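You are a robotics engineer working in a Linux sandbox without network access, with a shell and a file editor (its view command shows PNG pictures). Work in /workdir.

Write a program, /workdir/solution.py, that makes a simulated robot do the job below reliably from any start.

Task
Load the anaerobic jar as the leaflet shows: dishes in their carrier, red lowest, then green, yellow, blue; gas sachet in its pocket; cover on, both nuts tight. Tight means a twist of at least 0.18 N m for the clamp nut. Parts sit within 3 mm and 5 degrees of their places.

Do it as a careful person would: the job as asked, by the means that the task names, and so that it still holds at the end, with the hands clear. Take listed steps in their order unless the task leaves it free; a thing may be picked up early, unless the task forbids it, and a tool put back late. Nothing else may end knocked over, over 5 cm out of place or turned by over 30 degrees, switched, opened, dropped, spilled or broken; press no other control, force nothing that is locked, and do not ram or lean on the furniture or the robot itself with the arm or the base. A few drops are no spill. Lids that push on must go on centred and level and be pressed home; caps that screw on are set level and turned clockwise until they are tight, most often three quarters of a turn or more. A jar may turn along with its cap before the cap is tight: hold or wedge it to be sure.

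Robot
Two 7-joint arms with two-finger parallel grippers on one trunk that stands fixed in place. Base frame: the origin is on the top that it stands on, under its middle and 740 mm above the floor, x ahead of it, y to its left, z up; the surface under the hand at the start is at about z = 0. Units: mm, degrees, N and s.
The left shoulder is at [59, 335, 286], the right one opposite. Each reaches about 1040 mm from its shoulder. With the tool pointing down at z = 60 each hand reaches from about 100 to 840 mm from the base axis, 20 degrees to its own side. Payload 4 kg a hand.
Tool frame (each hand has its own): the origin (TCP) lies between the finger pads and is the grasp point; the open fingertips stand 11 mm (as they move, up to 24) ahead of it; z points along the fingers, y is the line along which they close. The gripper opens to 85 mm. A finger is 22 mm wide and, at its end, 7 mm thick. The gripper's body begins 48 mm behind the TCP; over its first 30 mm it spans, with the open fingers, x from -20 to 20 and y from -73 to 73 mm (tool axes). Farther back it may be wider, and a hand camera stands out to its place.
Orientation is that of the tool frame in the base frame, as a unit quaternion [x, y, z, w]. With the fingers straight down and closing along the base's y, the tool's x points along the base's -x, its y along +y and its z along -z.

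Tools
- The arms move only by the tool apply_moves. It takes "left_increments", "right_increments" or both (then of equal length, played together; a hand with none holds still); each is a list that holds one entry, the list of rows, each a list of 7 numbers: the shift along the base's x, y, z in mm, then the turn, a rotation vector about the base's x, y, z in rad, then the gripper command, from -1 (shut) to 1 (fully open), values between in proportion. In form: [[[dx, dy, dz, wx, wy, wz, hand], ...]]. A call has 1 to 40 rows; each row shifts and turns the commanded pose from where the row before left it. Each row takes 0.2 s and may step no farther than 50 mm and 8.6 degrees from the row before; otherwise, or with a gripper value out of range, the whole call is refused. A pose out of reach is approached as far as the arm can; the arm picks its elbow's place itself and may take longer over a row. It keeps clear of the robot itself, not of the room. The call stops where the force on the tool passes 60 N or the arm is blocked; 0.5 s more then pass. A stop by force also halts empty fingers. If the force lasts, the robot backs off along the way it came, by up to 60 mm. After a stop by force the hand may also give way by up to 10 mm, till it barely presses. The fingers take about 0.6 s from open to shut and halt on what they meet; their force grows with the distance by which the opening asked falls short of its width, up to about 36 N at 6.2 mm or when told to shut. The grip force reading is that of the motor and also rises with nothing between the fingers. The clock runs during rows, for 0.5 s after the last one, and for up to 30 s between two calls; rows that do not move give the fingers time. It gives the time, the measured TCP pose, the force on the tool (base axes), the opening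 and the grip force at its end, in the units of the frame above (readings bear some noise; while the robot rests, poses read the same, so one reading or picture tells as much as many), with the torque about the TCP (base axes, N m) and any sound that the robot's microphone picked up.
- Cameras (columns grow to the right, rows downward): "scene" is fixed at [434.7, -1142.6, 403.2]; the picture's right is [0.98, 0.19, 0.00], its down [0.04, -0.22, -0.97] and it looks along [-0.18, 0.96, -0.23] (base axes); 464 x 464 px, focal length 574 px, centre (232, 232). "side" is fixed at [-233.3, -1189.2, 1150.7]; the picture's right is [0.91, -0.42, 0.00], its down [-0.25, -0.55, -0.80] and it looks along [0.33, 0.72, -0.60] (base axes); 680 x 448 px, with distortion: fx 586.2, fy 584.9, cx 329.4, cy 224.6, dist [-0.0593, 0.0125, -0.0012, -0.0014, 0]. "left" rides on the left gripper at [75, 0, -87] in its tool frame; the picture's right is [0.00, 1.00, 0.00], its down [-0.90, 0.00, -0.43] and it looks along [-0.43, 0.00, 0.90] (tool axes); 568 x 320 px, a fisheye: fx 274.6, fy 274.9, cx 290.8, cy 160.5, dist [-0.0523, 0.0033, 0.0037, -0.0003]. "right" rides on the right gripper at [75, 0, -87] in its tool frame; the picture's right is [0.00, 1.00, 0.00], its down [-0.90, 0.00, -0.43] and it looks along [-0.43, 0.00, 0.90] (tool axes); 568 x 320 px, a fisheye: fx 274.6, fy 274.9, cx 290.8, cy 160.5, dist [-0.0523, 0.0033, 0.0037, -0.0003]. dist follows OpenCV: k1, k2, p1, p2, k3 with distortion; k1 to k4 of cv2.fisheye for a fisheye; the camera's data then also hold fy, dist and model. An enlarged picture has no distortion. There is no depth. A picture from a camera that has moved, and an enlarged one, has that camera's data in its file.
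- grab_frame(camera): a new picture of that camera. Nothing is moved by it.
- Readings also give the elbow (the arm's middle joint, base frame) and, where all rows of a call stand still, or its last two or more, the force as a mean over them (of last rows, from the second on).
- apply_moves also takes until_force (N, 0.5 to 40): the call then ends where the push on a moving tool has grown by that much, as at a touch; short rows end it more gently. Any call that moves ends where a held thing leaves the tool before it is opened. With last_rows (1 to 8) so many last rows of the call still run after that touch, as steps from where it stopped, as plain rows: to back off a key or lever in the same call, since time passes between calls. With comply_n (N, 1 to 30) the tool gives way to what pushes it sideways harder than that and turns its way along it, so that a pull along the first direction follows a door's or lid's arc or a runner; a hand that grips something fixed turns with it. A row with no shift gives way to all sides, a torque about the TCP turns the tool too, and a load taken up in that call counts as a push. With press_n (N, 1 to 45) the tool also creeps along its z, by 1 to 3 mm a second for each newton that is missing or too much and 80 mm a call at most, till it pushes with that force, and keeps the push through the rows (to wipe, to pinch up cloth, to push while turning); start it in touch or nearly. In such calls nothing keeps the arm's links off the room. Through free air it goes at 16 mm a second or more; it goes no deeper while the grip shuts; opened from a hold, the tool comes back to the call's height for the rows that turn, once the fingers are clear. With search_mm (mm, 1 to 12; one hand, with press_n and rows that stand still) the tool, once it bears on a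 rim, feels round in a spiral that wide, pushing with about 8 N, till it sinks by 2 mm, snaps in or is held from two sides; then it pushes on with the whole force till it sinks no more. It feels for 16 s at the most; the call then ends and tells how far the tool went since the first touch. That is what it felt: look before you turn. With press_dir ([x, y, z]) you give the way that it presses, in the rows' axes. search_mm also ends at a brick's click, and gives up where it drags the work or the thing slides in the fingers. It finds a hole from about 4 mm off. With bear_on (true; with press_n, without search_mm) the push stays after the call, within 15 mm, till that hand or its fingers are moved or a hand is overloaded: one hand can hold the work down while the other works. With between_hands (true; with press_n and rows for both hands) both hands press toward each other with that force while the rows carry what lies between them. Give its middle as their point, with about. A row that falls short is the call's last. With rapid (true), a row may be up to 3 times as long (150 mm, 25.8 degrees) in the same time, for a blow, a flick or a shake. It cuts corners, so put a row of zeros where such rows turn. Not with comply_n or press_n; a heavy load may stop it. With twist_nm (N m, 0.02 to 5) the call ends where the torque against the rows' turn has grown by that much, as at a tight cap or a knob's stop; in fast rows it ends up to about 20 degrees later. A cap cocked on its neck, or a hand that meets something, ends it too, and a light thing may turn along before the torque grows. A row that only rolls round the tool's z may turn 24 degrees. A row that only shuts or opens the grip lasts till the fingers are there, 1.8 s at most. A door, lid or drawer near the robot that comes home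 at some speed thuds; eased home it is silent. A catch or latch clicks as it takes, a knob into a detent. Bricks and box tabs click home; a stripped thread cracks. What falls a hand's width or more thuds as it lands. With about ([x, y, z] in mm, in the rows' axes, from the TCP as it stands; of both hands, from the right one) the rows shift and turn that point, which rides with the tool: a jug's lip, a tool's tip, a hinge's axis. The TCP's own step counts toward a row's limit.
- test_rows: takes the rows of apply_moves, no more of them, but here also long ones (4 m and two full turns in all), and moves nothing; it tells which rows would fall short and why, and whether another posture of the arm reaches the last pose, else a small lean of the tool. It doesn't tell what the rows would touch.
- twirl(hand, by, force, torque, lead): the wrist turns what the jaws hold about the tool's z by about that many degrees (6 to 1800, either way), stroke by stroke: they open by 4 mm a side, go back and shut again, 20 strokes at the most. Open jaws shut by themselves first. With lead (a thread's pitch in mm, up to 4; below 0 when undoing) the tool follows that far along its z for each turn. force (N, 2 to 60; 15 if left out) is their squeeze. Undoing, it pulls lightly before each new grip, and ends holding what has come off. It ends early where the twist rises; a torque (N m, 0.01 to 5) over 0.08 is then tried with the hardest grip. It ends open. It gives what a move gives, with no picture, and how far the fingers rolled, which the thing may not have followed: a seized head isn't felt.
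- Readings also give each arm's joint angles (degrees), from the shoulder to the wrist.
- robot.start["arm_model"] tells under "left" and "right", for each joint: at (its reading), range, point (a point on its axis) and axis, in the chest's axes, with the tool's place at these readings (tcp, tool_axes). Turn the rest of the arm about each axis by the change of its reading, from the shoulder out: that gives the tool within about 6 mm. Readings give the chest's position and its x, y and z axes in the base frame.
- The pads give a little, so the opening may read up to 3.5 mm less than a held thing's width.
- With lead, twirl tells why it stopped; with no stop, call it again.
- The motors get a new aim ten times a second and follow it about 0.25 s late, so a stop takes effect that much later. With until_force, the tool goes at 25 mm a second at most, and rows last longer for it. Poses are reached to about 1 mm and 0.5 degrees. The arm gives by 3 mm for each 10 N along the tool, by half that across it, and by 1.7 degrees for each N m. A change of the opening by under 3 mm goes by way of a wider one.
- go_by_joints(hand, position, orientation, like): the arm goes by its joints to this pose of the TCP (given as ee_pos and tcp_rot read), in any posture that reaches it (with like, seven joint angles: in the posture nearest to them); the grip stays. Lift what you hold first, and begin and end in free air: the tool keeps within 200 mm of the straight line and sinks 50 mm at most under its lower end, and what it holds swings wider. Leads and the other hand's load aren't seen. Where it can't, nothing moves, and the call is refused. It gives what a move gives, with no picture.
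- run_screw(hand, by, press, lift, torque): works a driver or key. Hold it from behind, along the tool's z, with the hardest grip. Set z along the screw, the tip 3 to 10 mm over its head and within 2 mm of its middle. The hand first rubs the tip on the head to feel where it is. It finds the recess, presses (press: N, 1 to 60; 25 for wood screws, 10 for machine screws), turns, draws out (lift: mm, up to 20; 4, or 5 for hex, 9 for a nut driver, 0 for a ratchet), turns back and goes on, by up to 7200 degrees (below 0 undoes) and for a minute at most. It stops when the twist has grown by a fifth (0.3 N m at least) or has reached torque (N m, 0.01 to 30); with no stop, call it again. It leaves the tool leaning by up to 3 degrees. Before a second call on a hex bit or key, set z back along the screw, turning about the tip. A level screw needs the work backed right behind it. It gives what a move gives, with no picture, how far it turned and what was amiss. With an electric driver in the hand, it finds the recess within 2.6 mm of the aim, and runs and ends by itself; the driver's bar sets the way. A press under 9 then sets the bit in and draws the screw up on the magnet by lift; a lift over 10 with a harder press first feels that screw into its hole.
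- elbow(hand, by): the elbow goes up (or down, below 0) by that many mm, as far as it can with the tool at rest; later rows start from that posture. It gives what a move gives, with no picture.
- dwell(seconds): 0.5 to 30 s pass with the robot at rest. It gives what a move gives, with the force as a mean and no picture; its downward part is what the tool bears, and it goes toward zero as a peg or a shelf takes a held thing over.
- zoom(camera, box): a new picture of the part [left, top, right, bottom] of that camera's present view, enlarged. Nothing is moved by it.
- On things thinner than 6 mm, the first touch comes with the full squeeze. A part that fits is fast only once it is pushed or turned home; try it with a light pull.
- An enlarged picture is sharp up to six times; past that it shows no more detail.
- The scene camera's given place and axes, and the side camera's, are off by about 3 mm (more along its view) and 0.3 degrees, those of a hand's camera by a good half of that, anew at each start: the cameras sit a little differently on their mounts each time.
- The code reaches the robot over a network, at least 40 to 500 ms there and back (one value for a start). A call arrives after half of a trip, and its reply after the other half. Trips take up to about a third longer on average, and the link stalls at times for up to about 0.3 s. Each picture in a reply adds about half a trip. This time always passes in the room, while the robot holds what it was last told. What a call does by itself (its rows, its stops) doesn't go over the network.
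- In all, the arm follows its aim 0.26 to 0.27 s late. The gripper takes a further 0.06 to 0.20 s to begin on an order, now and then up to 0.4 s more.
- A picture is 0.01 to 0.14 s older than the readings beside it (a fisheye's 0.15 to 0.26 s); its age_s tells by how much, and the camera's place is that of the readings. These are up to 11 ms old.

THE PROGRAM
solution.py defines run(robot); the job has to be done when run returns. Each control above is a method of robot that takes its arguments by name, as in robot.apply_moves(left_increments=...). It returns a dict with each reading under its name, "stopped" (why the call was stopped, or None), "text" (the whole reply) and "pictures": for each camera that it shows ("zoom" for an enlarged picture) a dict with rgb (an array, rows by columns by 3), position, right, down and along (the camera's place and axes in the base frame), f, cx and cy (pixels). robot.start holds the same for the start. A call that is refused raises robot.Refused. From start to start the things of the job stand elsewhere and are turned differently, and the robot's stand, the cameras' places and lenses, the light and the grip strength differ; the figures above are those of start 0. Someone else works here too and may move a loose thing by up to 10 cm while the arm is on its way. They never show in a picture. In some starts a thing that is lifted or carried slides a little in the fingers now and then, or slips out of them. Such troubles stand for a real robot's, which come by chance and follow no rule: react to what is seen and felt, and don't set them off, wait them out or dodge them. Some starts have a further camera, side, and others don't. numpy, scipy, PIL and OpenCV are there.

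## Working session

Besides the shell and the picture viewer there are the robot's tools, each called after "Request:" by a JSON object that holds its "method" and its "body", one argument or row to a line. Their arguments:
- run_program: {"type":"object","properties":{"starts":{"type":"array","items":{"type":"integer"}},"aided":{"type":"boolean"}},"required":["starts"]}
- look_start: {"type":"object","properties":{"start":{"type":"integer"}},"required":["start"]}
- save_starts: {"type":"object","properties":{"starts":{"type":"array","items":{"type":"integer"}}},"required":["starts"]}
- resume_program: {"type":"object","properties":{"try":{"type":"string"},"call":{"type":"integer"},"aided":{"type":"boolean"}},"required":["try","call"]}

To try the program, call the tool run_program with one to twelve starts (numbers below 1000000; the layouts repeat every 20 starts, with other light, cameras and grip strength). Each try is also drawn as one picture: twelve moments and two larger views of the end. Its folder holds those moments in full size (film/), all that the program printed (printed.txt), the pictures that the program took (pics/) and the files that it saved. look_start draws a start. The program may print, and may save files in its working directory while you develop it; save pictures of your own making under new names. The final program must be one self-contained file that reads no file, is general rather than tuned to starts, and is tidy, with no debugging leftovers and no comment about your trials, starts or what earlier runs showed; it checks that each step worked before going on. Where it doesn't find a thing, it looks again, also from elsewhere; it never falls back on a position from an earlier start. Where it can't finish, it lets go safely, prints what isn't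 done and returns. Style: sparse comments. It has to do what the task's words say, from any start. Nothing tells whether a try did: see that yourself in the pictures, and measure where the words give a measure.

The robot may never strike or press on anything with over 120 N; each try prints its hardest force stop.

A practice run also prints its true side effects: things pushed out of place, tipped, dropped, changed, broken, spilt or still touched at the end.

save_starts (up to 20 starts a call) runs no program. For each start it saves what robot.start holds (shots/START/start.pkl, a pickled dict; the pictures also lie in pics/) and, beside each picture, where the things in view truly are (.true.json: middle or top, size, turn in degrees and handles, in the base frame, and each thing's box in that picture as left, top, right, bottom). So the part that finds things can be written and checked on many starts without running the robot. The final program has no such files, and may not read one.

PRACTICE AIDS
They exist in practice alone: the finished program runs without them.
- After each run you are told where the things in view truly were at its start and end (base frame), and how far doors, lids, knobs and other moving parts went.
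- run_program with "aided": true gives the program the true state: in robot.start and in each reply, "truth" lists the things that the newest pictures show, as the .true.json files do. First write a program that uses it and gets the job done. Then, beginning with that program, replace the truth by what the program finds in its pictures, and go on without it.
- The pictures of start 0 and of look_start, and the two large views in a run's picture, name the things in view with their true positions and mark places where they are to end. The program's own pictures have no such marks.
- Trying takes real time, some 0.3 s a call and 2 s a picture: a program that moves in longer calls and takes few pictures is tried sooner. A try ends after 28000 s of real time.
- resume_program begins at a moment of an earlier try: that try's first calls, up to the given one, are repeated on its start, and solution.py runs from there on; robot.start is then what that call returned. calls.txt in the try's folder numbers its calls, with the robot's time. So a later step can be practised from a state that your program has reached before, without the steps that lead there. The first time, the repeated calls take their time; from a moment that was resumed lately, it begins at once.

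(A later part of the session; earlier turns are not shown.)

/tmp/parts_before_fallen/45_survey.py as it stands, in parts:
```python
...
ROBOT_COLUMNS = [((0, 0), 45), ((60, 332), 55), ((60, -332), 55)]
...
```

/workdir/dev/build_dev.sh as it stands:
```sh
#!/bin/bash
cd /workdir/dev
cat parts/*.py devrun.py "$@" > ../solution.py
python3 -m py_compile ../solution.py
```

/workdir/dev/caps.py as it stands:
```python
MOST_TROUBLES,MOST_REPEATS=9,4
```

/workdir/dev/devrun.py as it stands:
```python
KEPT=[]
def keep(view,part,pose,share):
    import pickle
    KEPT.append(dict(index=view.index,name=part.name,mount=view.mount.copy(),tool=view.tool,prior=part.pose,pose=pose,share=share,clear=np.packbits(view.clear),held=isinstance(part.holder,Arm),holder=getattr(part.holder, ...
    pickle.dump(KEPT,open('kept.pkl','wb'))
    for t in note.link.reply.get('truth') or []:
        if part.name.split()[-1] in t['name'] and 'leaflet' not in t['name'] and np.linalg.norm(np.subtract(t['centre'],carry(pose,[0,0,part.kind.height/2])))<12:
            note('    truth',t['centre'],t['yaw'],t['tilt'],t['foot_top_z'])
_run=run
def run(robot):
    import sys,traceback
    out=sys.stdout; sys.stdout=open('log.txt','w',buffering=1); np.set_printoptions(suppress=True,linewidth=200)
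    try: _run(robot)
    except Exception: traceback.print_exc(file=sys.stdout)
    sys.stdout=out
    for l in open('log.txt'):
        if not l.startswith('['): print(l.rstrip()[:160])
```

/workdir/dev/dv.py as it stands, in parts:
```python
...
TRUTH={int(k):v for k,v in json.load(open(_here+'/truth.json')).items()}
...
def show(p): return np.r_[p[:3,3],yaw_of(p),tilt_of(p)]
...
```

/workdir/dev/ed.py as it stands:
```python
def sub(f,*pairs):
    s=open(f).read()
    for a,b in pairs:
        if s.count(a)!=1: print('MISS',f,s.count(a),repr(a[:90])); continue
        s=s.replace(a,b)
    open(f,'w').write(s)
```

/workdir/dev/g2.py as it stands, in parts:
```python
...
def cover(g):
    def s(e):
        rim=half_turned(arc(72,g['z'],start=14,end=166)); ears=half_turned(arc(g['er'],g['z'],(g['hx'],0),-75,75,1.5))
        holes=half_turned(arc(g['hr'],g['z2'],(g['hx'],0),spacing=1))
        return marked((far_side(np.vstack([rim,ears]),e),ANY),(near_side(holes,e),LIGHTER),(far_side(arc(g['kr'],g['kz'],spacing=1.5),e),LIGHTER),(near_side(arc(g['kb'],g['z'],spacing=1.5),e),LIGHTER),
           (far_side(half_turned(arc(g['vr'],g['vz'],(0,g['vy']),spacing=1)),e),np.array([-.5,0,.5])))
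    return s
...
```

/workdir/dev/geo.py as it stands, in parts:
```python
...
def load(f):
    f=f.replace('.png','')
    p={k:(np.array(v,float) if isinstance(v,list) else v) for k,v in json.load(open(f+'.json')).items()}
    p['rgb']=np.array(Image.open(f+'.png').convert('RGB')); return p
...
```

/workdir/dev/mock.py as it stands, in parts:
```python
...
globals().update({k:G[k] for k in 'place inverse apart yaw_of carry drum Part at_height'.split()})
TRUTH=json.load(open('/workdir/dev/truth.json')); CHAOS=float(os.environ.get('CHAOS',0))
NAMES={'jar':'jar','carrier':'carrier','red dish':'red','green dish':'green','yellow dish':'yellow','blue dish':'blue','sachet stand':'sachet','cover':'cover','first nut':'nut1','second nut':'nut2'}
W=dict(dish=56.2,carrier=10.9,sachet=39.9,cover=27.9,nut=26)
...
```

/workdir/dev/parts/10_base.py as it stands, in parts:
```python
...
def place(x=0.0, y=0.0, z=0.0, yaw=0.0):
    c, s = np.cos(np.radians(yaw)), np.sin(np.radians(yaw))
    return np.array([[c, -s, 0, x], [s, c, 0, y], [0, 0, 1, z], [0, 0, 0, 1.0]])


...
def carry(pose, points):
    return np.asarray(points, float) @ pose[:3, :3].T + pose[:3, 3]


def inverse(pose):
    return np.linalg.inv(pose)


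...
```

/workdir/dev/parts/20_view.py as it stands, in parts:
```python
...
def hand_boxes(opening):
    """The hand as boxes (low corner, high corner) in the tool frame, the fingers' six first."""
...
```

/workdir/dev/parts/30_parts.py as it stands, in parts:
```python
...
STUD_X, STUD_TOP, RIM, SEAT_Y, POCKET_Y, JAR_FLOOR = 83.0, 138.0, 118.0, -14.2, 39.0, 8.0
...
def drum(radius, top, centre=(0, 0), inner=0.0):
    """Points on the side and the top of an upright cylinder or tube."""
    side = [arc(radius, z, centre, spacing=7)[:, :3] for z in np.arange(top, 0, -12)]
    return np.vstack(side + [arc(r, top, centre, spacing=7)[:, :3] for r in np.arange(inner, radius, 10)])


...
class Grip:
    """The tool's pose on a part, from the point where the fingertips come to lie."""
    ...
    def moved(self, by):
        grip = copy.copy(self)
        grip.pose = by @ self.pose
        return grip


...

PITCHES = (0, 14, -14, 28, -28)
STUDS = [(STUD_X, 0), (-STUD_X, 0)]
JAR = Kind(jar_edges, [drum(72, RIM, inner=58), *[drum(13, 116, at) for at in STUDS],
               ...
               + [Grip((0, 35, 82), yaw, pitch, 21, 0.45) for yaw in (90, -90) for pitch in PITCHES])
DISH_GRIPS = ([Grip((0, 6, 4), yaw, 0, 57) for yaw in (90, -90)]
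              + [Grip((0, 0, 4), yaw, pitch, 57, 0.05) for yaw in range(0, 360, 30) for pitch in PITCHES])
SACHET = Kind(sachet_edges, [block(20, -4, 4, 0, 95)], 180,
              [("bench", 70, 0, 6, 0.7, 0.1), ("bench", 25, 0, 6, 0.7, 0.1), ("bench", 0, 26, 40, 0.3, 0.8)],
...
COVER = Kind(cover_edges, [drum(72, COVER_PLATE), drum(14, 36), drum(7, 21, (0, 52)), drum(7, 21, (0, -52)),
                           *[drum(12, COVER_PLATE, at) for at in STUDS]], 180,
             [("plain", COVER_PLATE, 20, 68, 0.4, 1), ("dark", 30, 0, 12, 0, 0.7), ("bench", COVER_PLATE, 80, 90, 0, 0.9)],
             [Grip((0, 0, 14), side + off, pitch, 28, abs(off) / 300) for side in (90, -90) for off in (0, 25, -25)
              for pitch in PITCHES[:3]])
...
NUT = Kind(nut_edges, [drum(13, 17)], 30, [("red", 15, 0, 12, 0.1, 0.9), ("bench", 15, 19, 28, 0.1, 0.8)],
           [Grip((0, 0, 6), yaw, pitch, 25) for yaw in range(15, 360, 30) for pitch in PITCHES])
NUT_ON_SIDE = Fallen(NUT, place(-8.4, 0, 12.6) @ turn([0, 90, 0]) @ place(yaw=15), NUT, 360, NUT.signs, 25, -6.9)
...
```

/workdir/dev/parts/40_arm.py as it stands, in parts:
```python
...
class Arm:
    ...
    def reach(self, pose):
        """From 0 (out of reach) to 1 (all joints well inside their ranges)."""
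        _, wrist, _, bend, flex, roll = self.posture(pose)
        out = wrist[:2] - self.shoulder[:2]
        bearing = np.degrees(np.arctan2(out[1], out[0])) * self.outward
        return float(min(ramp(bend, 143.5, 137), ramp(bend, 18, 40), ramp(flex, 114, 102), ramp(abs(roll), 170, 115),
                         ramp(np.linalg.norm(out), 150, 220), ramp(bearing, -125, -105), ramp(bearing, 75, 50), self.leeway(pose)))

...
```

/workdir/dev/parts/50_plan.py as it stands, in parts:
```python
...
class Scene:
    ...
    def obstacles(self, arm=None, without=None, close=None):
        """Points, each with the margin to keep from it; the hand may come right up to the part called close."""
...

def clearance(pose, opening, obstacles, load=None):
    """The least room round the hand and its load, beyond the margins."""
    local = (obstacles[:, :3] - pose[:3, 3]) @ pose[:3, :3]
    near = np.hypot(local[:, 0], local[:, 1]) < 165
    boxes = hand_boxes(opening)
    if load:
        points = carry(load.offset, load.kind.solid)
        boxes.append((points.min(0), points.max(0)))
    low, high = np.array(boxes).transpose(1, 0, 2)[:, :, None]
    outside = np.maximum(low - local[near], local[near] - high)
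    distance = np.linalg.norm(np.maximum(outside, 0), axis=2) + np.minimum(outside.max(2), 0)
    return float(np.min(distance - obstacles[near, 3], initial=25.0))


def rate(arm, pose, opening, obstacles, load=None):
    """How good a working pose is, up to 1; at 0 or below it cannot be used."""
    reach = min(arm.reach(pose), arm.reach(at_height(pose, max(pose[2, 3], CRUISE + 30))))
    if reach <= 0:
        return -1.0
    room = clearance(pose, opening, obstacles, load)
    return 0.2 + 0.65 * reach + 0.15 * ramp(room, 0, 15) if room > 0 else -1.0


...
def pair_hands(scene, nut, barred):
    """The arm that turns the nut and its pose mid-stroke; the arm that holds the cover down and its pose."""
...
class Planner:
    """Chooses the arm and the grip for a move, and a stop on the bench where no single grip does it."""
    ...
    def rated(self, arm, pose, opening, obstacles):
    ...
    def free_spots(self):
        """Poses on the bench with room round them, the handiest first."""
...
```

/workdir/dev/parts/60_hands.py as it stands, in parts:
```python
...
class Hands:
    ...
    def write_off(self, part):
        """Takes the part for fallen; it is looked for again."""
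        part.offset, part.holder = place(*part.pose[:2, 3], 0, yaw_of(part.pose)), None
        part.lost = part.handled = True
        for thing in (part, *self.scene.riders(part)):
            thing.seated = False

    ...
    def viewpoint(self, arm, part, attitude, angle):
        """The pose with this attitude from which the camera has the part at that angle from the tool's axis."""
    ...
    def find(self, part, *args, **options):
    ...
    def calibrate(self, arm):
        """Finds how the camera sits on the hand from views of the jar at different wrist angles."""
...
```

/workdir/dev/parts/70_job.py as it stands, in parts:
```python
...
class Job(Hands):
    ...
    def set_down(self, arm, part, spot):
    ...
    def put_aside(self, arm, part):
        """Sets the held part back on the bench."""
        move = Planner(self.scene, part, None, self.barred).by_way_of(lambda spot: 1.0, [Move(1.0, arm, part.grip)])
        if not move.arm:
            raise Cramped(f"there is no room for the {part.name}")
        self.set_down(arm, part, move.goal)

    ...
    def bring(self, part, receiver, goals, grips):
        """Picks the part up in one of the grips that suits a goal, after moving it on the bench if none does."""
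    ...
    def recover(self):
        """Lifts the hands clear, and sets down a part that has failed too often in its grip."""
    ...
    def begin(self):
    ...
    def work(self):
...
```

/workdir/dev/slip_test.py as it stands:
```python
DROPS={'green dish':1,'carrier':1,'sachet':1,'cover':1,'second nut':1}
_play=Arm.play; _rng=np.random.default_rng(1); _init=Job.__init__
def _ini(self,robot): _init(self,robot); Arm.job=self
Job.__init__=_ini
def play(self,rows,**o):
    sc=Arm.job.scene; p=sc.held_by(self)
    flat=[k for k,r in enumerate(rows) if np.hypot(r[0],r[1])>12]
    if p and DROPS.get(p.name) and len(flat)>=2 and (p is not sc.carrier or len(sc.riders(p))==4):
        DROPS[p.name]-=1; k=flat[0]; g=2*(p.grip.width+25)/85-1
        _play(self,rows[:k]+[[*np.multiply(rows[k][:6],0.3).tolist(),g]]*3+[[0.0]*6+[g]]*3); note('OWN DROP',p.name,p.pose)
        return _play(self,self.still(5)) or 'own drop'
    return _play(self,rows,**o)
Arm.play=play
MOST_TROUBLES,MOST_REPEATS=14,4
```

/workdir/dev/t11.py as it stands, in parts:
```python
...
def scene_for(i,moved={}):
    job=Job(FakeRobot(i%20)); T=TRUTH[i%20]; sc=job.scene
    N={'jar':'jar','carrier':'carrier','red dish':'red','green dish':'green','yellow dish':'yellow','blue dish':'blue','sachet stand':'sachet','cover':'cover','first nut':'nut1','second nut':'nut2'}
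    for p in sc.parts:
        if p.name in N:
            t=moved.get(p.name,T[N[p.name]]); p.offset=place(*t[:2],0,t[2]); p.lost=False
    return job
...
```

```bash
cd /workdir/dev; cat > t14.py <<'E'
from t11 import *
job=scene_for(15,{'jar':(366,74,89),'cover':(310,-237,46)}); sc=job.scene; arm=job.arms[1]
sc.surroundings=np.vstack([drum(r,330,at) for at,r in ROBOT_COLUMNS])
for d in (*sc.dishes,sc.carrier): d.offset=sc.jar.offset
for g in COVER.grips[:3]:
    sc.cover.holder,sc.cover.offset=arm,inverse(g.pose); liked=sc.jar.pose@place(z=RIM)@g.pose; ob=sc.obstacles(arm)
    for yaw in range(-180,180,60):
        pose=job.viewpoint(arm,sc.jar,place(yaw=yaw)@liked,0)
        print(g.pitch,yaw,show(pose),arm.reach(pose),clearance(pose,28,ob,sc.cover))
E
python3 t14.py
```

```text
0 -180 [440.99  72.69 181.9   -1.   180.  ] 0.6836527513785277 9.031034904761327
0 -120 [404.63 138.29 181.9   59.   180.  ] 0.0 9.000000000000007
0 -60 [329.64 139.6  181.9  119.   180.  ] 0.8881767623538136 9.000000000000007
0 0 [291.01  75.31 181.9  179.   180.  ] 1.0 9.031034904761318
0 60 [ 327.37    9.71  181.9  -121.    180.  ] 1.0 9.000000000000007
0 120 [402.36   8.4  181.9  -61.   180.  ] 1.0 9.000000000000007
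14 -180 [471.25  72.16 181.19  -1.   166.  ] 0.5323304211895871 17.233453434741122
14 -120 [420.22 164.23 181.19  59.   166.  ] 0.0 -2.8654737332680327
14 -60 [314.97 166.07 181.19 119.   166.  ] 0.0 -31.75140485743882
14 0 [260.75  75.84 181.19 179.   166.  ] 1.0 17.233453434741108
14 60 [ 311.78  -16.23  181.19 -121.    166.  ] 1.0 -2.86547373326804
14 120 [417.03 -18.07 181.19 -61.   166.  ] 1.0 -2.86547373326804
-14 -180 [415.32  73.14 181.19  -1.   166.  ] 0.9841184150331571 -19.533998539101503
-14 -120 [391.4  116.28 181.19  59.   166.  ] 0.0 -5.485929944459322
-14 -60 [342.09 117.14 181.19 119.   166.  ] 1.0 -5.485929944459322
-14 0 [316.68  74.86 181.19 179.   166.  ] 1.0 -19.533998539101503
-14 60 [ 340.6    31.72  181.19 -121.    166.  ] 1.0 -5.485929944459343
-14 120 [389.91  30.86 181.19 -61.   166.  ] 1.0 -5.485929944459308
```

```bash
cd /workdir/dev; python3 - <<'E'
from ed import sub
sub('parts/50_plan.py',
('''def clearance(pose, opening, obstacles, load=None):
    """The least room round the hand and its load, beyond the margins."""
    local = (obstacles[:, :3] - pose[:3, 3]) @ pose[:3, :3]
    near = np.hypot(local[:, 0], local[:, 1]) < 165
    boxes = hand_boxes(opening)
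    if load:
        points = carry(load.offset, load.kind.solid)
        boxes.append((points.min(0), points.max(0)))
''','''def room_round(boxes, pose, obstacles):
    local = (obstacles[:, :3] - pose[:3, 3]) @ pose[:3, :3]
    near = np.hypot(local[:, 0], local[:, 1]) < 165
'''),
('''def rate(arm''','''def clearance(pose, opening, obstacles, load=None):
    """The least room round the hand and its load, beyond the margins."""
    room = room_round(hand_boxes(opening), pose, obstacles)
    if load:
        room = min(room, room_round([(load.kind.solid.min(0), load.kind.solid.max(0))], pose @ load.offset, obstacles))
    return room


def rate(arm'''))
E
cat > t15.py <<'E'
from t11 import *
job=scene_for(3); sc=job.scene
sc.surroundings=np.vstack([drum(r,330,at) for at,r in ROBOT_COLUMNS])
for p in sc.parts:
    if p.holder is None: p.offset=place(900,900)
for part,tips,w in ((sc.nuts[0],6,25),(sc.dishes[0],4,57)):
  for pitches in (PITCHES,(*PITCHES,42,-42),(*PITCHES,42,-42,55)):
    grips=[Grip((0,0,tips),yaw,pitch,w) for yaw in range(15,360,30) for pitch in pitches]
    print(part.name,pitches)
    for x in range(240,-1,-30):
        row=''
        for y in range(480,-1,-20):
            part.offset=place(x,y); pl=Planner(sc,part); s=max([pl.rated(a,part.offset@g.pose,w+18,pl.loose) for a in job.arms for g in grips])
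            row+=' .' if s<=0 else ' %d'%min(9,int(s*10))
        print('%4d'%x,row)
    part.offset=place(900,900)
E
python3 t15.py
```

```text
first nut (0, 14, -14, 28, -28)
 240  9 9 9 9 9 9 9 9 9 9 9 9 9 9 9 9 9 9 9 9 9 9 9 9 9
 210  9 9 9 9 9 9 9 9 9 9 9 9 9 9 9 9 9 9 9 9 9 9 9 9 9
 180  9 9 9 9 9 9 8 8 8 8 9 9 9 9 9 9 9 9 9 9 9 9 9 9 9
 150  9 9 9 9 7 4 3 . . 3 4 8 9 9 9 9 9 9 9 9 9 9 9 9 9
 120  9 8 8 5 . . . . . . 3 7 8 9 9 9 9 9 9 9 9 9 9 9 9
  90  6 7 5 3 . . . . . . . 6 9 9 9 9 9 9 9 9 9 9 9 9 9
  60  5 6 . . . . . . . . . . 8 9 9 9 9 9 9 9 9 9 9 8 .
  30  4 4 . . . . . . . . . . 9 9 9 9 9 9 9 9 9 . . . .
   0  . . . . . . . . . . 7 8 9 9 9 9 9 9 9 9 9 . . . .
first nut (0, 14, -14, 28, -28, 42, -42)
 240  9 9 9 9 9 9 9 9 9 9 9 9 9 9 9 9 9 9 9 9 9 9 9 9 9
 210  9 9 9 9 9 9 9 9 9 9 9 9 9 9 9 9 9 9 9 9 9 9 9 9 9
 180  9 9 9 9 9 9 9 9 9 9 9 9 9 9 9 9 9 9 9 9 9 9 9 9 9
 150  9 9 9 9 9 9 9 9 9 9 9 9 9 9 9 9 9 9 9 9 9 9 9 9 9
 120  9 9 9 9 9 8 . . . . 9 9 9 9 9 9 9 9 9 9 9 9 9 9 9
  90  9 9 9 8 2 . . . . . . 8 9 9 9 9 9 9 9 9 9 9 9 9 9
  60  9 9 7 . . . . . . . . . 9 9 9 9 9 9 9 9 9 9 9 8 .
  30  8 5 6 . . . . . . . . . 9 9 9 9 9 9 9 9 9 . . . .
   0  8 4 4 . . . . . . . 7 8 9 9 9 9 9 9 9 9 9 . . . .
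first nut (0, 14, -14, 28, -28, 42, -42, 55)
 240  9 9 9 9 9 9 9 9 9 9 9 9 9 9 9 9 9 9 9 9 9 9 9 9 9
 210  9 9 9 9 9 9 9 9 9 9 9 9 9 9 9 9 9 9 9 9 9 9 9 9 9
 180  9 9 9 9 9 9 9 9 9 9 9 9 9 9 9 9 9 9 9 9 9 9 9 9 9
 150  9 9 9 9 9 9 9 9 9 9 9 9 9 9 9 9 9 9 9 9 9 9 9 9 9
 120  9 9 9 9 9 8 . . . . 9 9 9 9 9 9 9 9 9 9 9 9 9 9 9
  90  9 9 9 8 2 . . . . . . 8 9 9 9 9 9 9 9 9 9 9 9 9 9
  60  9 9 7 . . . . . . . . . 9 9 9 9 9 9 9 9 9 9 9 8 .
  30  8 5 6 . . . . . . . . . 9 9 9 9 9 9 9 9 9 . . . .
   0  8 4 4 . . . . . . . 7 8 9 9 9 9 9 9 9 9 9 . . . .
red dish (0, 14, -14, 28, -28)
 240  9 9 9 9 9 9 9 9 9 9 9 9 9 9 9 9 9 9 9 9 9 9 9 9 9
 210  9 9 9 9 9 9 9 9 9 9 9 9 9 9 9 9 9 9 9 9 9 9 9 9 9
 180  9 9 9 9 9 9 8 7 7 8 9 9 9 9 9 9 9 9 9 9 9 9 9 9 9
 150  9 9 9 9 6 4 . . . . 4 7 9 9 9 9 9 9 9 9 9 9 9 9 9
 120  9 8 8 5 . . . . . . 3 7 8 9 9 9 9 9 9 9 9 9 9 9 9
  90  6 7 5 . . . . . . . . 6 9 9 9 9 9 9 9 9 9 9 9 9 9
  60  5 5 . . . . . . . . . . 6 9 9 9 9 9 9 9 9 9 9 9 .
  30  4 3 . . . . . . . . . . 9 9 9 9 9 9 9 9 9 8 . . .
   0  . . . . . . . . . . 8 8 9 9 9 9 9 9 9 9 9 . . . .
red dish (0, 14, -14, 28, -28, 42, -42)
 240  9 9 9 9 9 9 9 9 9 9 9 9 9 9 9 9 9 9 9 9 9 9 9 9 9
 210  9 9 9 9 9 9 9 9 9 9 9 9 9 9 9 9 9 9 9 9 9 9 9 9 9
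 180  9 9 9 9 9 9 9 9 9 9 9 9 9 9 9 9 9 9 9 9 9 9 9 9 9
 150  9 9 9 9 9 9 9 9 9 9 9 9 9 9 9 9 9 9 9 9 9 9 9 9 9
 120  9 9 9 9 9 9 . . . . 9 9 9 9 9 9 9 9 9 9 9 9 9 9 9
  90  9 9 9 8 3 . . . . . . 9 9 9 9 9 9 9 9 9 9 9 9 9 9
  60  9 8 7 . . . . . . . . 8 8 9 9 9 9 9 9 9 9 9 9 9 .
  30  8 5 5 . . . . . . . . . 9 9 9 9 9 9 9 9 9 8 . . .
   0  8 4 3 . . . . . . . 8 8 9 9 9 9 9 9 9 9 9 6 . . .
red dish (0, 14, -14, 28, -28, 42, -42, 55)
 240  9 9 9 9 9 9 9 9 9 9 9 9 9 9 9 9 9 9 9 9 9 9 9 9 9
 210  9 9 9 9 9 9 9 9 9 9 9 9 9 9 9 9 9 9 9 9 9 9 9 9 9
 180  9 9 9 9 9 9 9 9 9 9 9 9 9 9 9 9 9 9 9 9 9 9 9 9 9
 150  9 9 9 9 9 9 9 9 9 9 9 9 9 9 9 9 9 9 9 9 9 9 9 9 9
 120  9 9 9 9 9 9 . . . . 9 9 9 9 9 9 9 9 9 9 9 9 9 9 9
  90  9 9 9 8 3 . . . . . . 9 9 9 9 9 9 9 9 9 9 9 9 9 9
  60  9 8 7 . . . . . . . . 8 8 9 9 9 9 9 9 9 9 9 9 9 .
  30  8 5 5 . . . . . . . . . 9 9 9 9 9 9 9 9 9 8 . . .
   0  8 4 3 . . . . . 4 3 8 8 9 9 9 9 9 9 9 9 9 6 . . .
```

```bash
cd /workdir/dev; python3 - <<'E'
from ed import sub
sub('parts/30_parts.py',
('''PITCHES = (0, 14, -14, 28, -28)
''','''def round_grips(yaws, z, width, cost=0.0):
    """Grips on a round part; the more the fingers lean, the farther they reach past its middle."""
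    return [Grip(carry(place(yaw=yaw), (-pitch / 6, 0, z)), yaw, pitch, width, cost) for yaw in yaws for pitch in (*PITCHES, 42, -42)]


PITCHES = (0, 14, -14, 28, -28)
'''),
('''DISH_GRIPS = ([Grip((0, 6, 4), yaw, 0, 57) for yaw in (90, -90)]
              + [Grip((0, 0, 4), yaw, pitch, 57, 0.05) for yaw in range(0, 360, 30) for pitch in PITCHES])
''','''DISH_GRIPS = [Grip((0, 6, 4), yaw, 0, 57) for yaw in (90, -90)] + round_grips(range(0, 360, 30), 4, 57, 0.05)
'''),
("[Grip((0, 0, 6), yaw, pitch, 25) for yaw in range(15, 360, 30) for pitch in PITCHES])","round_grips(range(15, 360, 30), 6, 25))"))
E
cat > t16.py <<'E'
from t11 import *
import random
note=lambda *a:0
import dv; dv.note=note
rng=random.Random(0); print([TRUTH[i]['jar'][:2] for i in range(20)])
bad=[];n=0
for i in range(20):
  for _ in range(8):
    a,d=rng.uniform(0,6.283),rng.uniform(50,100); J=TRUTH[i]['jar']; J=(J[0]+d*np.cos(a),J[1]+d*np.sin(a),J[2]+rng.uniform(-30,30))
    T=TRUTH[i]; L=place(*T['leaflet'][:2],0,T['leaflet'][2]) if 'leaflet' in T else place(720,0,0,-90)
    if carry(inverse(L),(*J[:2],0))[1]+96>-115: continue
    job=scene_for(i,{'jar':J}); sc=job.scene
    sc.surroundings=np.vstack([drum(r,330,at) for at,r in ROBOT_COLUMNS]+[carry(L,[(x,-99+150*t,15+265*t) for x in np.arange(-215,216,10) for t in np.linspace(0,1,30)])])
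    for p,b in sc.berths.items(): p.holder,p.offset=b.receiver,b.seats[-1 if p is sc.nuts[1] else 0]
    n+=1
    for nut in sc.nuts:
        try: pair_hands(sc,nut,[])
        except Cramped: bad.append((i,np.round(J),nut.pose[:2,3].round()))
print(n,bad)
E
python3 t16.py
```

```text
[[371.0, 59.0], [367.0, 107.0], [381.0, -76.0], [348.0, -30.0], [444.0, 69.0], [349.0, 13.0], [436.0, 204.0], [360.0, 50.0], [300.0, 86.0], [459.0, 85.0], [427.0, 9.0], [331.0, -30.0], [318.0, -47.0], [321.0, 37.0], [425.0, 134.0], [381.0, 25.0], [326.0, -7.0], [449.0, -83.0], [361.0, -16.0], [398.0, -47.0]]
135 [(6, array([469., 270., -56.]), array([515., 200.]))]
```

```bash
cd /workdir/dev; python3 - <<'E'
import json
T=json.load(open('truth.json'))['2']
N={'jar':'jar','carrier':'carrier','red dish':'red','green dish':'green','yellow dish':'yellow','blue dish':'blue','sachet stand':'sachet','cover':'cover','first nut':'nut1','second nut':'nut2'}
open('flip_test.py','w').write(f"T3={ {k:T[v] for k,v in N.items()} }\nLEAF={T['leaflet']}\n"+'''DROPS.pop('green dish')
def _run(robot):
    job=Job(robot); sc=job.scene; later=dict(DROPS); DROPS.clear()
    for p in sc.parts:
        if p.name in T3: p.offset=place(*T3[p.name][:2],0,T3[p.name][2]); p.lost=False
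    sc.surroundings=np.vstack([drum(r,330,at) for at,r in ROBOT_COLUMNS]+[carry(place(*LEAF[:2],0,LEAF[2]),[(x,-99+150*t,15+265*t) for x in np.arange(-215,216,10) for t in np.linspace(0,1,30)])])
    job.begin()
    for a in job.arms: job.calibrate(a)
    def tumble(part,fallen):
        grips=[g.moved(inverse(fallen.quarter)) for g in fallen.tipping]
        spots=Planner(sc,part).free_spots()[:240]
        move=job.bring(part,None,[s@fallen.quarter for s in spots],grips)
        part.kind,part.offset=fallen,part.offset@inverse(fallen.quarter); part.grip=move.grip.moved(fallen.quarter)
        job.set_down(move.arm,part,move.goal@inverse(fallen.quarter))
        try: job.find(part,turned=30)
        except Trouble as t: print(t)
    d=sc.dishes[0]
    try:
        tumble(d,d.kinds[1]); tumble(d,d.kinds[2])
    except Trouble as t: print('trouble',t); job.recover()
    if d.holder: job.put_aside(d.holder,d)
    job.write_off(d); DROPS.update(later); job.begin=lambda:0
    print(job.work())
''')
print(T)
E
./build_dev.sh caps.py; timeout 200 python3 mock.py 2 4 8 | cut -c1-150; ./build_dev.sh slip_test.py flip_test.py
```

```text
{'jar': [381.0, -76.0, 176.0], 'carrier': [80.9, 153.9, 147.0], 'red': [128.0, 18.0, 98.0], 'green': [165.0, -124.0, 162.0], 'yellow': [307.0, 241.0, -67.0], 'blue': [82.0, -218.0, 55.0], 'sachet': [246.0, -272.0, -75.0], 'cover': [391.0, -283.0, -98.0], 'nut1': [167.0, -216.0, 100.0], 'nut2': [365.0, 140.0, -137.0], 'leaflet': [639.0, -40.0, -94.0], 'L': [538.2, 75.6, 329.4]}
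== 2
The jar is loaded and closed.
   True 921 s 74 pics 584 calls 3 detours 0 10 []
== 4
The jar is loaded and closed.
   True 934 s 74 pics 589 calls 3 detours 0 8 []
== 8
The jar is loaded and closed.
   True 968 s 76 pics 610 calls 4 detours 0 11 []
```

Request:
{"method": "run_program", "body": {
  "starts": [2],
  "aided": true
}}

```text
start 2: the program ran to its end; ended at 1425 s after 839 calls; force stops 0; side effects: anaer dish blue on the floor; picture: runs/030_start2/film.png
truly, at the start (base frame, mm): anaerobic jar middle [381.0, -76.0, 69.0], turned 176.0 degrees; dish carrier middle [79.0, 151.0, 50.0], turned 147.0 degrees; culture dish middle [128.0, 18.0, 8.0], turned 98.0 degrees; culture dish middle [165.0, -124.0, 8.0], turned 162.0 degrees; culture dish middle [307.0, 241.0, 8.0], turned -67.0 degrees; culture dish middle [82.0, -218.0, 8.0], turned 55.0 degrees; gas sachet middle [246.0, -272.0, 53.0], turned -75.0 degrees; jar cover middle [391.0, -283.0, 18.0], turned -98.0 degrees; clamp nut middle [167.0, -216.0, 9.0], turned 100.0 degrees; clamp nut middle [365.0, 140.0, 9.0], turned -137.0 degrees; jar leaflet middle [639.0, -40.0, 133.0], turned -94.0 degrees; sachet stand middle [246.0, -272.0, 15.0], turned -75.0 degrees; float bell middle [320.0, -510.0, 18.0], turned -90.0 degrees; airlock leaflet middle [619.0, -620.0, 133.0], turned -90.0 degrees
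truly, at the end (base frame, mm): anaerobic jar middle [381.0, -76.0, 69.0], turned 176.0 degrees; dish carrier middle [51.0, 75.0, 35.0], turned 148.0 degrees; culture dish middle [66.0, 103.0, 35.0], turned 144.0 degrees; culture dish middle [58.0, 89.0, 36.0], turned 146.0 degrees; culture dish middle [40.0, 65.0, 37.0], turned 135.0 degrees; culture dish middle [-530.0, 181.0, -732.0], turned 145.0 degrees; gas sachet middle [246.0, -272.0, 53.0], turned -75.0 degrees; jar cover middle [391.0, -283.0, 18.0], turned -98.0 degrees; clamp nut middle [167.0, -216.0, 9.0], turned 100.0 degrees; clamp nut middle [365.0, 140.0, 9.0], turned -137.0 degrees; float bell middle [320.0, -510.0, 18.0], turned -90.0 degrees; sachet stand middle [246.0, -272.0, 15.0], turned -75.0 degrees; silicone bung middle [240.0, -590.0, 16.0], turned -90.0 degrees
Trying again: the carrier slipped out of the fingers.
Trying again: not found: carrier.
Trying again: the left arm was stopped: stopped in row 12 (left hand): the arm was blocked (upper arm on something outside); the commanded pose is now the measu
Trying again: not found: carrier.
Trying again: not found: carrier.
Trying again: not found: carrier.
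Trying again: not found: carrier.
```

```bash
cd /workdir/runs/030_start2; grep -vE "lower|elbow |guesses|grip at" log.txt | cut -c1-200 | sed -n '17,112p'
```

```text
[32 57s] plan red dish 0.4 ('left', 55)
[32 57s] detour 0.46 ('left', 0) [420.0, 60.0, 0.0, -30.0, 0.0]
[40 76s] match red dish pic 7 [127.66, 18.3, 0.0, 98.29, 0.0] share 1.0 [1.0, 1.0, 0.47, 0.52] 0 was [128.0, 18.0, 0.0, 98.0, 0.0]
[40 76s]     truth [128.0, 18.0, 8.0] 98.0 0 [0.0, 15.0]
[44 82s] closed 56.0 [-0.2, 0.0, 0.1] 29.9 [127.7, 18.1, 23.8, 158.21, 0.16]
[49 93s]     truth [420.0, 59.0, 46.0] -30.0 0 [38.0, 54.0]
[49 93s] in hand red dish pic 8 moved [-0.65, -0.48, 0.3] [-0.03, 0.16, -0.22] share 1.0
[52 99s]    STOP apply_moves stopped in row 7 (left hand): the force on the tool changed by as much as was asked; the commanded pose now li
[54 102s] plan red dish 0.59 ('right', -35)
[64 124s] match red dish pic 9 [418.14, 60.33, 0.0, -29.66, 0.0] share 1.0 [1.0, 1.0, 0.42, 0.43] 0 was [420.0, 60.0, 0.0, -30.0, 0.0]
[64 124s]     truth [418.0, 60.0, 8.0] -30.0 0 [0.0, 15.0]
[68 131s] closed 56.6 [1.0, -0.5, 0.5] 29.2 [408.3, 65.6, 21.7, 150.51, 54.92]
[78 147s]     truth [219.0, -1.0, 69.0] 91.0 90 [40.0, 97.0]
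[78 147s] in hand red dish pic 10 moved [-2.68, 0.3, 0.3] [-0.01, 4.2, 0.1] share 1.0
[81 153s]    STOP apply_moves stopped in row 5 (right hand): the force on the tool changed by as much as was asked; the commanded pose now l
[88 161s] match red dish pic 11 [220.04, 0.88, 0.0, 120.34, 0.0] share 0.97 [0.97, 0.97, 0.41, 0.36] 1 was [220.0, 0.0, 0.0, 120.0, 0.0]
[88 161s]     truth [220.0, 1.0, 28.0] -150.0 90 [-1.0, 58.0]
[88 161s] plan red dish -1.0 None
[88 161s] detour 0.45 ('right', 0) [220.0, -40.0, 0.0, 30.0, 0.0]
[91 166s] match red dish pic 12 [220.1, 0.55, 0.0, 120.28, 0.0] share 0.98 [0.98, 0.98, 0.98, 0.98] 1 was [220.04, 0.88, 0.0, 120.34, 0.0]
[91 166s]     truth [220.0, 1.0, 28.0] -150.0 90 [-1.0, 58.0]
[95 172s] closed 56.7 [-0.1, -0.6, -0.5] 30.0 [220.1, -0.3, 41.9, -59.75, 0.11]
[100 181s]     truth [222.0, -40.0, 69.0] 124.0 90 [38.0, 99.0]
[100 181s] in hand red dish pic 13 moved [-0.06, 0.15, -0.68] [0.0, 0.36, -0.18] share 1.0
[103 186s]    STOP apply_moves stopped in row 3 (right hand): the force on the tool changed by as much as was asked; the commanded pose now l
[105 189s] plan red dish 0.51 ('left', -35)
[115 210s] match red dish pic 14 [221.52, -44.52, 0.0, 29.57, 0.0] share 0.56 [0.56, 0.56, 0.56, 0.55] 1 was [220.0, -40.0, 0.0, 30.0, 0.0]
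[115 210s]     truth [222.0, -44.0, 28.0] 120.0 90 [-5.0, 61.0]
[119 216s] match red dish pic 15 [222.01, -43.94, 0.0, 29.68, 0.0] share 0.8 [0.79, 0.79, 0.8, 0.33] 1 was [220.0, -40.0, 0.0, 30.0, 0.0]
[119 216s]     truth [222.0, -44.0, 28.0] 120.0 90 [-5.0, 61.0]
[123 221s] match red dish pic 16 [221.62, -44.13, 0.0, 29.95, 0.0] share 0.53 [0.53, 0.53, 0.51, 0.5] 1 was [222.01, -43.94, 0.0, 29.68, 0.0]
[123 221s]     truth [222.0, -44.0, 28.0] 120.0 90 [-5.0, 61.0]
[127 227s] closed 56.0 [-0.4, -0.2, 0.5] 29.8 [207.6, -52.0, 34.8, -150.41, 54.66]
[136 242s]     truth [261.0, 61.0, 47.0] 50.0 179 [39.0, 55.0]
[136 242s] in hand red dish pic 17 moved [-2.59, -0.59, 3.6] [-0.03, -0.96, 1.78] share 0.63
[139 249s]    STOP apply_moves stopped in row 7 (left hand): the force on the tool changed by as much as was asked; the commanded pose now li
[145 256s] match red dish pic 18 [256.98, 56.14, 0.0, -112.73, 0.0] share 0.99 [0.26, 0.99, 0.99, 0.99] 2 was [260.0, 60.0, 0.0, -120.0, 0.0]
[145 256s]     truth [257.0, 57.0, 8.0] 52.0 180 [0.0, 15.0]
[179 304s] match red dish pic 27 [257.4, 56.24, 0.0, 5.41, 0.0] share 0.89 [0.61, 0.61, 0.61, 0.61, 0.15, 0.13, 0.19, 0.19, 0.89, 0.89, 0.89, 0.34] 2 was [258.0, 57.0, 0.0, 0.0, 0.0]
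[179 304s]     truth [257.0, 57.0, 8.0] 52.0 180 [0.0, 15.0]
[179 304s] plan red dish 0.53 ('left', -35)
[187 321s] match red dish pic 28 [257.27, 57.37, 0.0, -112.65, 0.0] share 0.68 [0.65, 0.68, 0.66, 0.65] 2 was [257.4, 56.24, 0.0, -114.59, 0.0]
[187 321s]     truth [257.0, 57.0, 8.0] 52.0 180 [0.0, 15.0]
[192 327s] match red dish pic 29 [257.01, 56.54, 0.0, -102.6, 0.0] share 0.96 [0.96, 0.95, 0.96, 0.95] 2 was [257.4, 56.24, 0.0, -114.59, 0.0]
[192 327s]     truth [257.0, 57.0, 8.0] 52.0 180 [0.0, 15.0]
[196 332s] match red dish pic 30 [257.35, 57.61, 0.0, -101.15, 0.0] share 0.7 [0.69, 0.7, 0.7, 0.69] 2 was [257.01, 56.54, 0.0, -102.6, 0.0]
[196 332s]     truth [257.0, 57.0, 8.0] 52.0 180 [0.0, 15.0]
[200 339s] closed 56.5 [-0.4, 0.3, 0.0] 30.2 [256.0, 51.1, 24.0, 78.78, 35.14]
[209 357s]     truth [480.0, 321.0, 68.0] -180.0 90 [30.0, 107.0]
[209 357s] in hand red dish pic 31 moved [-1.57, 0.24, 3.91] [0.0, 2.56, 0.16] share 0.57
[212 363s]    STOP apply_moves stopped in row 8 (left hand): the force on the tool changed by as much as was asked; the commanded pose now li
[218 372s] match red dish pic 32 [472.7, 321.0, 0.0, 90.39, 0.0] share 0.73 [0.42, 0.73, 0.38, 0.29] 1 was [480.0, 320.0, 0.0, 90.0, 0.0]
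[218 372s]     truth [473.0, 321.0, 28.0] -179.0 90 [-5.0, 61.0]
[218 372s] plan red dish -1.0 None
[218 372s] detour 0.52 ('left', 0) [480.0, 320.0, 0.0, -90.0, 0.0]
[222 381s] match red dish pic 33 [472.7, 321.01, 0.0, 90.61, 0.0] share 0.77 [0.76, 0.77, 0.76, 0.69] 1 was [472.7, 321.0, 0.0, 90.39, 0.0]
[222 381s]     truth [473.0, 321.0, 28.0] -179.0 90 [-5.0, 61.0]
[226 388s] closed 55.7 [0.5, 0.5, -0.2] 29.3 [473.5, 319.6, 41.3, 90.49, 0.36]
[232 400s]     truth [480.0, 319.0, 69.0] -1.0 90 [36.0, 101.0]
[232 400s] in hand red dish pic 34 moved [-1.32, 0.02, 0.68] [0.0, 0.71, 0.13] share 0.77
[235 406s]    STOP apply_moves stopped in row 7 (left hand): the force on the tool changed by as much as was asked; the commanded pose now li
[237 409s] plan red dish 0.56 ('left', -35)
[244 421s] match red dish pic 35 [482.68, 321.17, 0.0, -89.73, 0.0] share 1.0 [1.0, 1.0, 0.41, 0.49] 1 was [480.0, 320.0, 0.0, -90.0, 0.0]
[244 421s]     truth [483.0, 320.0, 28.0] 0.0 90 [-3.0, 59.0]
[248 427s] closed 56.5 [-0.4, 0.3, 0.4] 30.4 [482.9, 306.2, 38.7, 90.44, 34.79]
[257 443s]     truth [521.0, 361.0, 48.0] 97.0 0 [41.0, 56.0]
[257 443s] in hand red dish pic 36 moved [1.69, -0.17, -0.69] [0.66, -1.64, -3.57] share 0.81
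[260 449s]    STOP apply_moves stopped in row 4 (left hand): the force on the tool changed by as much as was asked; the commanded pose now li
[266 456s] match red dish pic 37 [520.6, 358.7, 0.0, 94.92, 0.0] share 1.0 [1.0, 1.0, 0.68, 0.62] 0 was [520.0, 360.0, 0.0, 90.0, 0.0]
[266 456s]     truth [521.0, 359.0, 8.0] 95.0 0 [0.0, 15.0]
[266 456s] plan red dish -1.0 None
[266 456s] detour 0.79 ('left', 0) [460.0, 180.0, 0.0, 30.0, 0.0]
[270 463s] match red dish pic 38 [520.03, 359.11, 0.0, 94.84, 0.0] share 0.97 [0.97, 0.97, 0.49, 0.97] 0 was [520.6, 358.7, 0.0, 94.92, 0.0]
[270 463s]     truth [521.0, 359.0, 8.0] 95.0 0 [0.0, 15.0]
[274 470s] closed 56.4 [-0.2, 0.0, -0.1] 29.4 [514.5, 358.2, 23.9, -174.96, 0.23]
[278 477s]     truth [463.0, 179.0, 48.0] 30.0 0 [40.0, 56.0]
[278 477s] in hand red dish pic 39 moved [-0.02, 0.07, 0.07] [-0.04, 0.08, 0.19] share 1.0
[281 483s]    STOP apply_moves stopped in row 6 (left hand): the force on the tool changed by as much as was asked; the commanded pose now li
[283 486s] plan red dish 0.85 ('right', 0)
[290 502s] match red dish pic 40 [459.88, 179.84, 0.0, 30.32, 0.0] share 1.0 [1.0, 1.0, 1.0, 0.49] 0 was [460.0, 180.0, 0.0, 30.0, 0.0]
[290 502s]     truth [460.0, 180.0, 8.0] 30.0 0 [0.0, 15.0]
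[294 509s] closed 56.6 [-0.1, -0.7, -0.6] 30.2 [456.9, 185.1, 24.2, 120.25, 0.11]
[295 510s] aim red dish [0.0, 0.0, 3.0, -0.0, 0.0] [2.64]
[299 518s] match carrier pic 41 [81.07, 153.29, 0.0, 146.5, 0.0] share 0.95 [0.93, 0.94, 0.95, 0.49] 0 was [80.9, 153.9, 0.0, 147.0, 0.0]
[299 518s]     truth [79.0, 151.0, 50.0] 147.0 0 [0.0, 100.0]
[302 522s]     truth [84.0, 158.0, 120.0] 146.0 0 [113.0, 128.0]
[302 522s] in hand red dish pic 42 moved [-0.4, 0.14, -0.34] [-0.03, -0.17, -0.05] share 1.0
[309 536s]    STOP apply_moves stopped in row 7 (right hand): the force on the tool changed by as much as was asked; the commanded pose now l
[309 536s] left red dish 0.24
[313 541s] match carrier pic 43 [80.96, 153.57, 0.0, 146.1, 0.0] share 0.86 [0.86, 0.86, 0.86, 0.46] 0 was [81.07, 153.29, 0.0, 146.5, 0.0]
[313 541s]     truth [79.0, 151.0, 50.0] 147.0 0 [0.0, 100.0]
[313 541s] match red dish pic 43 [81.42, 153.8, 3.0, 146.42, 0.0] share 0.94 [0.94, 0.94, 0.41, 0.37] 0 was [80.96, 153.57, 3.0, 146.1, 0.0]
[313 541s]     truth [81.0, 154.0, 11.0] 146.0 0 [3.0, 18.0]
[313 541s] seated red dish [-0.26, -0.45, 0.0, 0.32, 0.0]
[313 541s] plan green dish -1.0 None
[313 541s] detour 0.82 ('left', 0) [160.0, -40.0, 0.0, 120.0, 0.0]
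```

View /workdir/runs/030_start2/film.png

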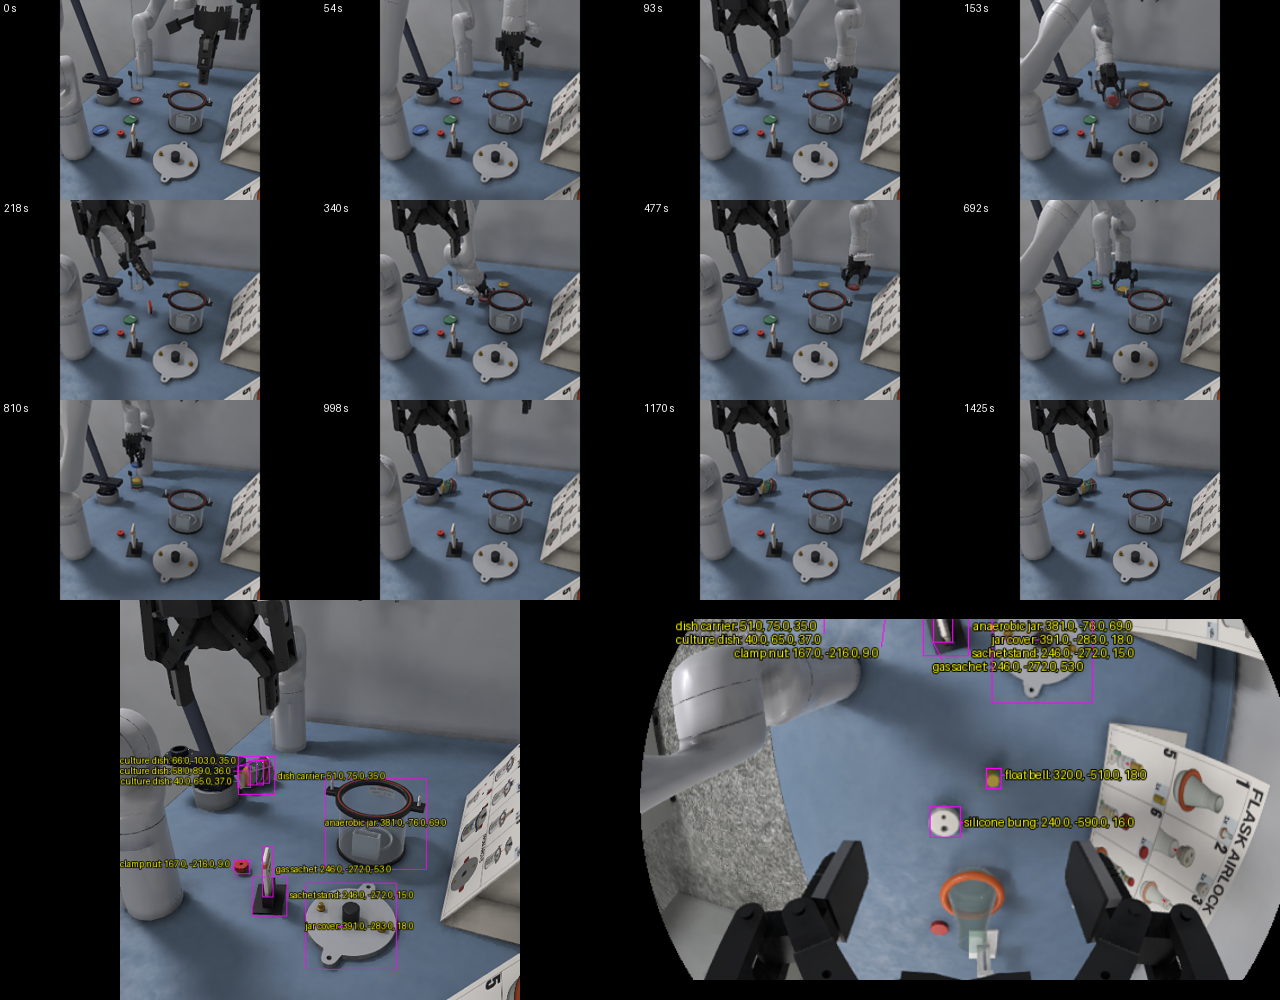

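```bash
cd /workdir; ls dev dev/parts runs | head -120; wc -l dev/parts/*.py
```

```text
dev:
base0.py
build_dev.sh
caps.py
collect.py
collect2.py
devrun.py
drop_test.py
dv.py
ed.py
f1.py
flip_test.py
g1.py
g2.py
g3.py
g4.py
g5.py
geo.py
m0.pkl
mktruth.py
mock.py
mont.py
nut_test.py
nut_test2.py
p1.py
parts
s1.py
skip_dishes.py
slip_test.py
t1.py
t10.py
t11.py
t12.py
t13.py
t14.py
t15.py
t16.py
t2.py
t3.py
t4.py
t5.py
t6.py
t7.py
t8.py
t9.py
tab.py
tip_test.py
truth.json
two_test.py

dev/parts:
10_base.py
20_view.py
30_parts.py
40_arm.py
45_survey.py
50_plan.py
60_hands.py
70_job.py

runs:
002_start0
003_start0
004_start0
005_start0
006_start0
007_start0
007_start14
008_start0
008_start14
009_start3
010_start3
011_start3
012_start3
013_start20
013_start21
013_start22
013_start23
013_start25
013_start26
013_start27
013_start32
013_start33
013_start34
014_start15
015_start41
016_start42
017_start42
018_start43
019_start44
020_start45
021_start46
021_start47
022_start49
022_start57
023_start3
024_start3
025_start3
026_start3
027_start3
028_start4
029_start4
030_start2
   94 dev/parts/10_base.py
  251 dev/parts/20_view.py
  242 dev/parts/30_parts.py
  200 dev/parts/40_arm.py
   85 dev/parts/45_survey.py
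  236 dev/parts/50_plan.py
  292 dev/parts/60_hands.py
  474 dev/parts/70_job.py
 1874 total
```

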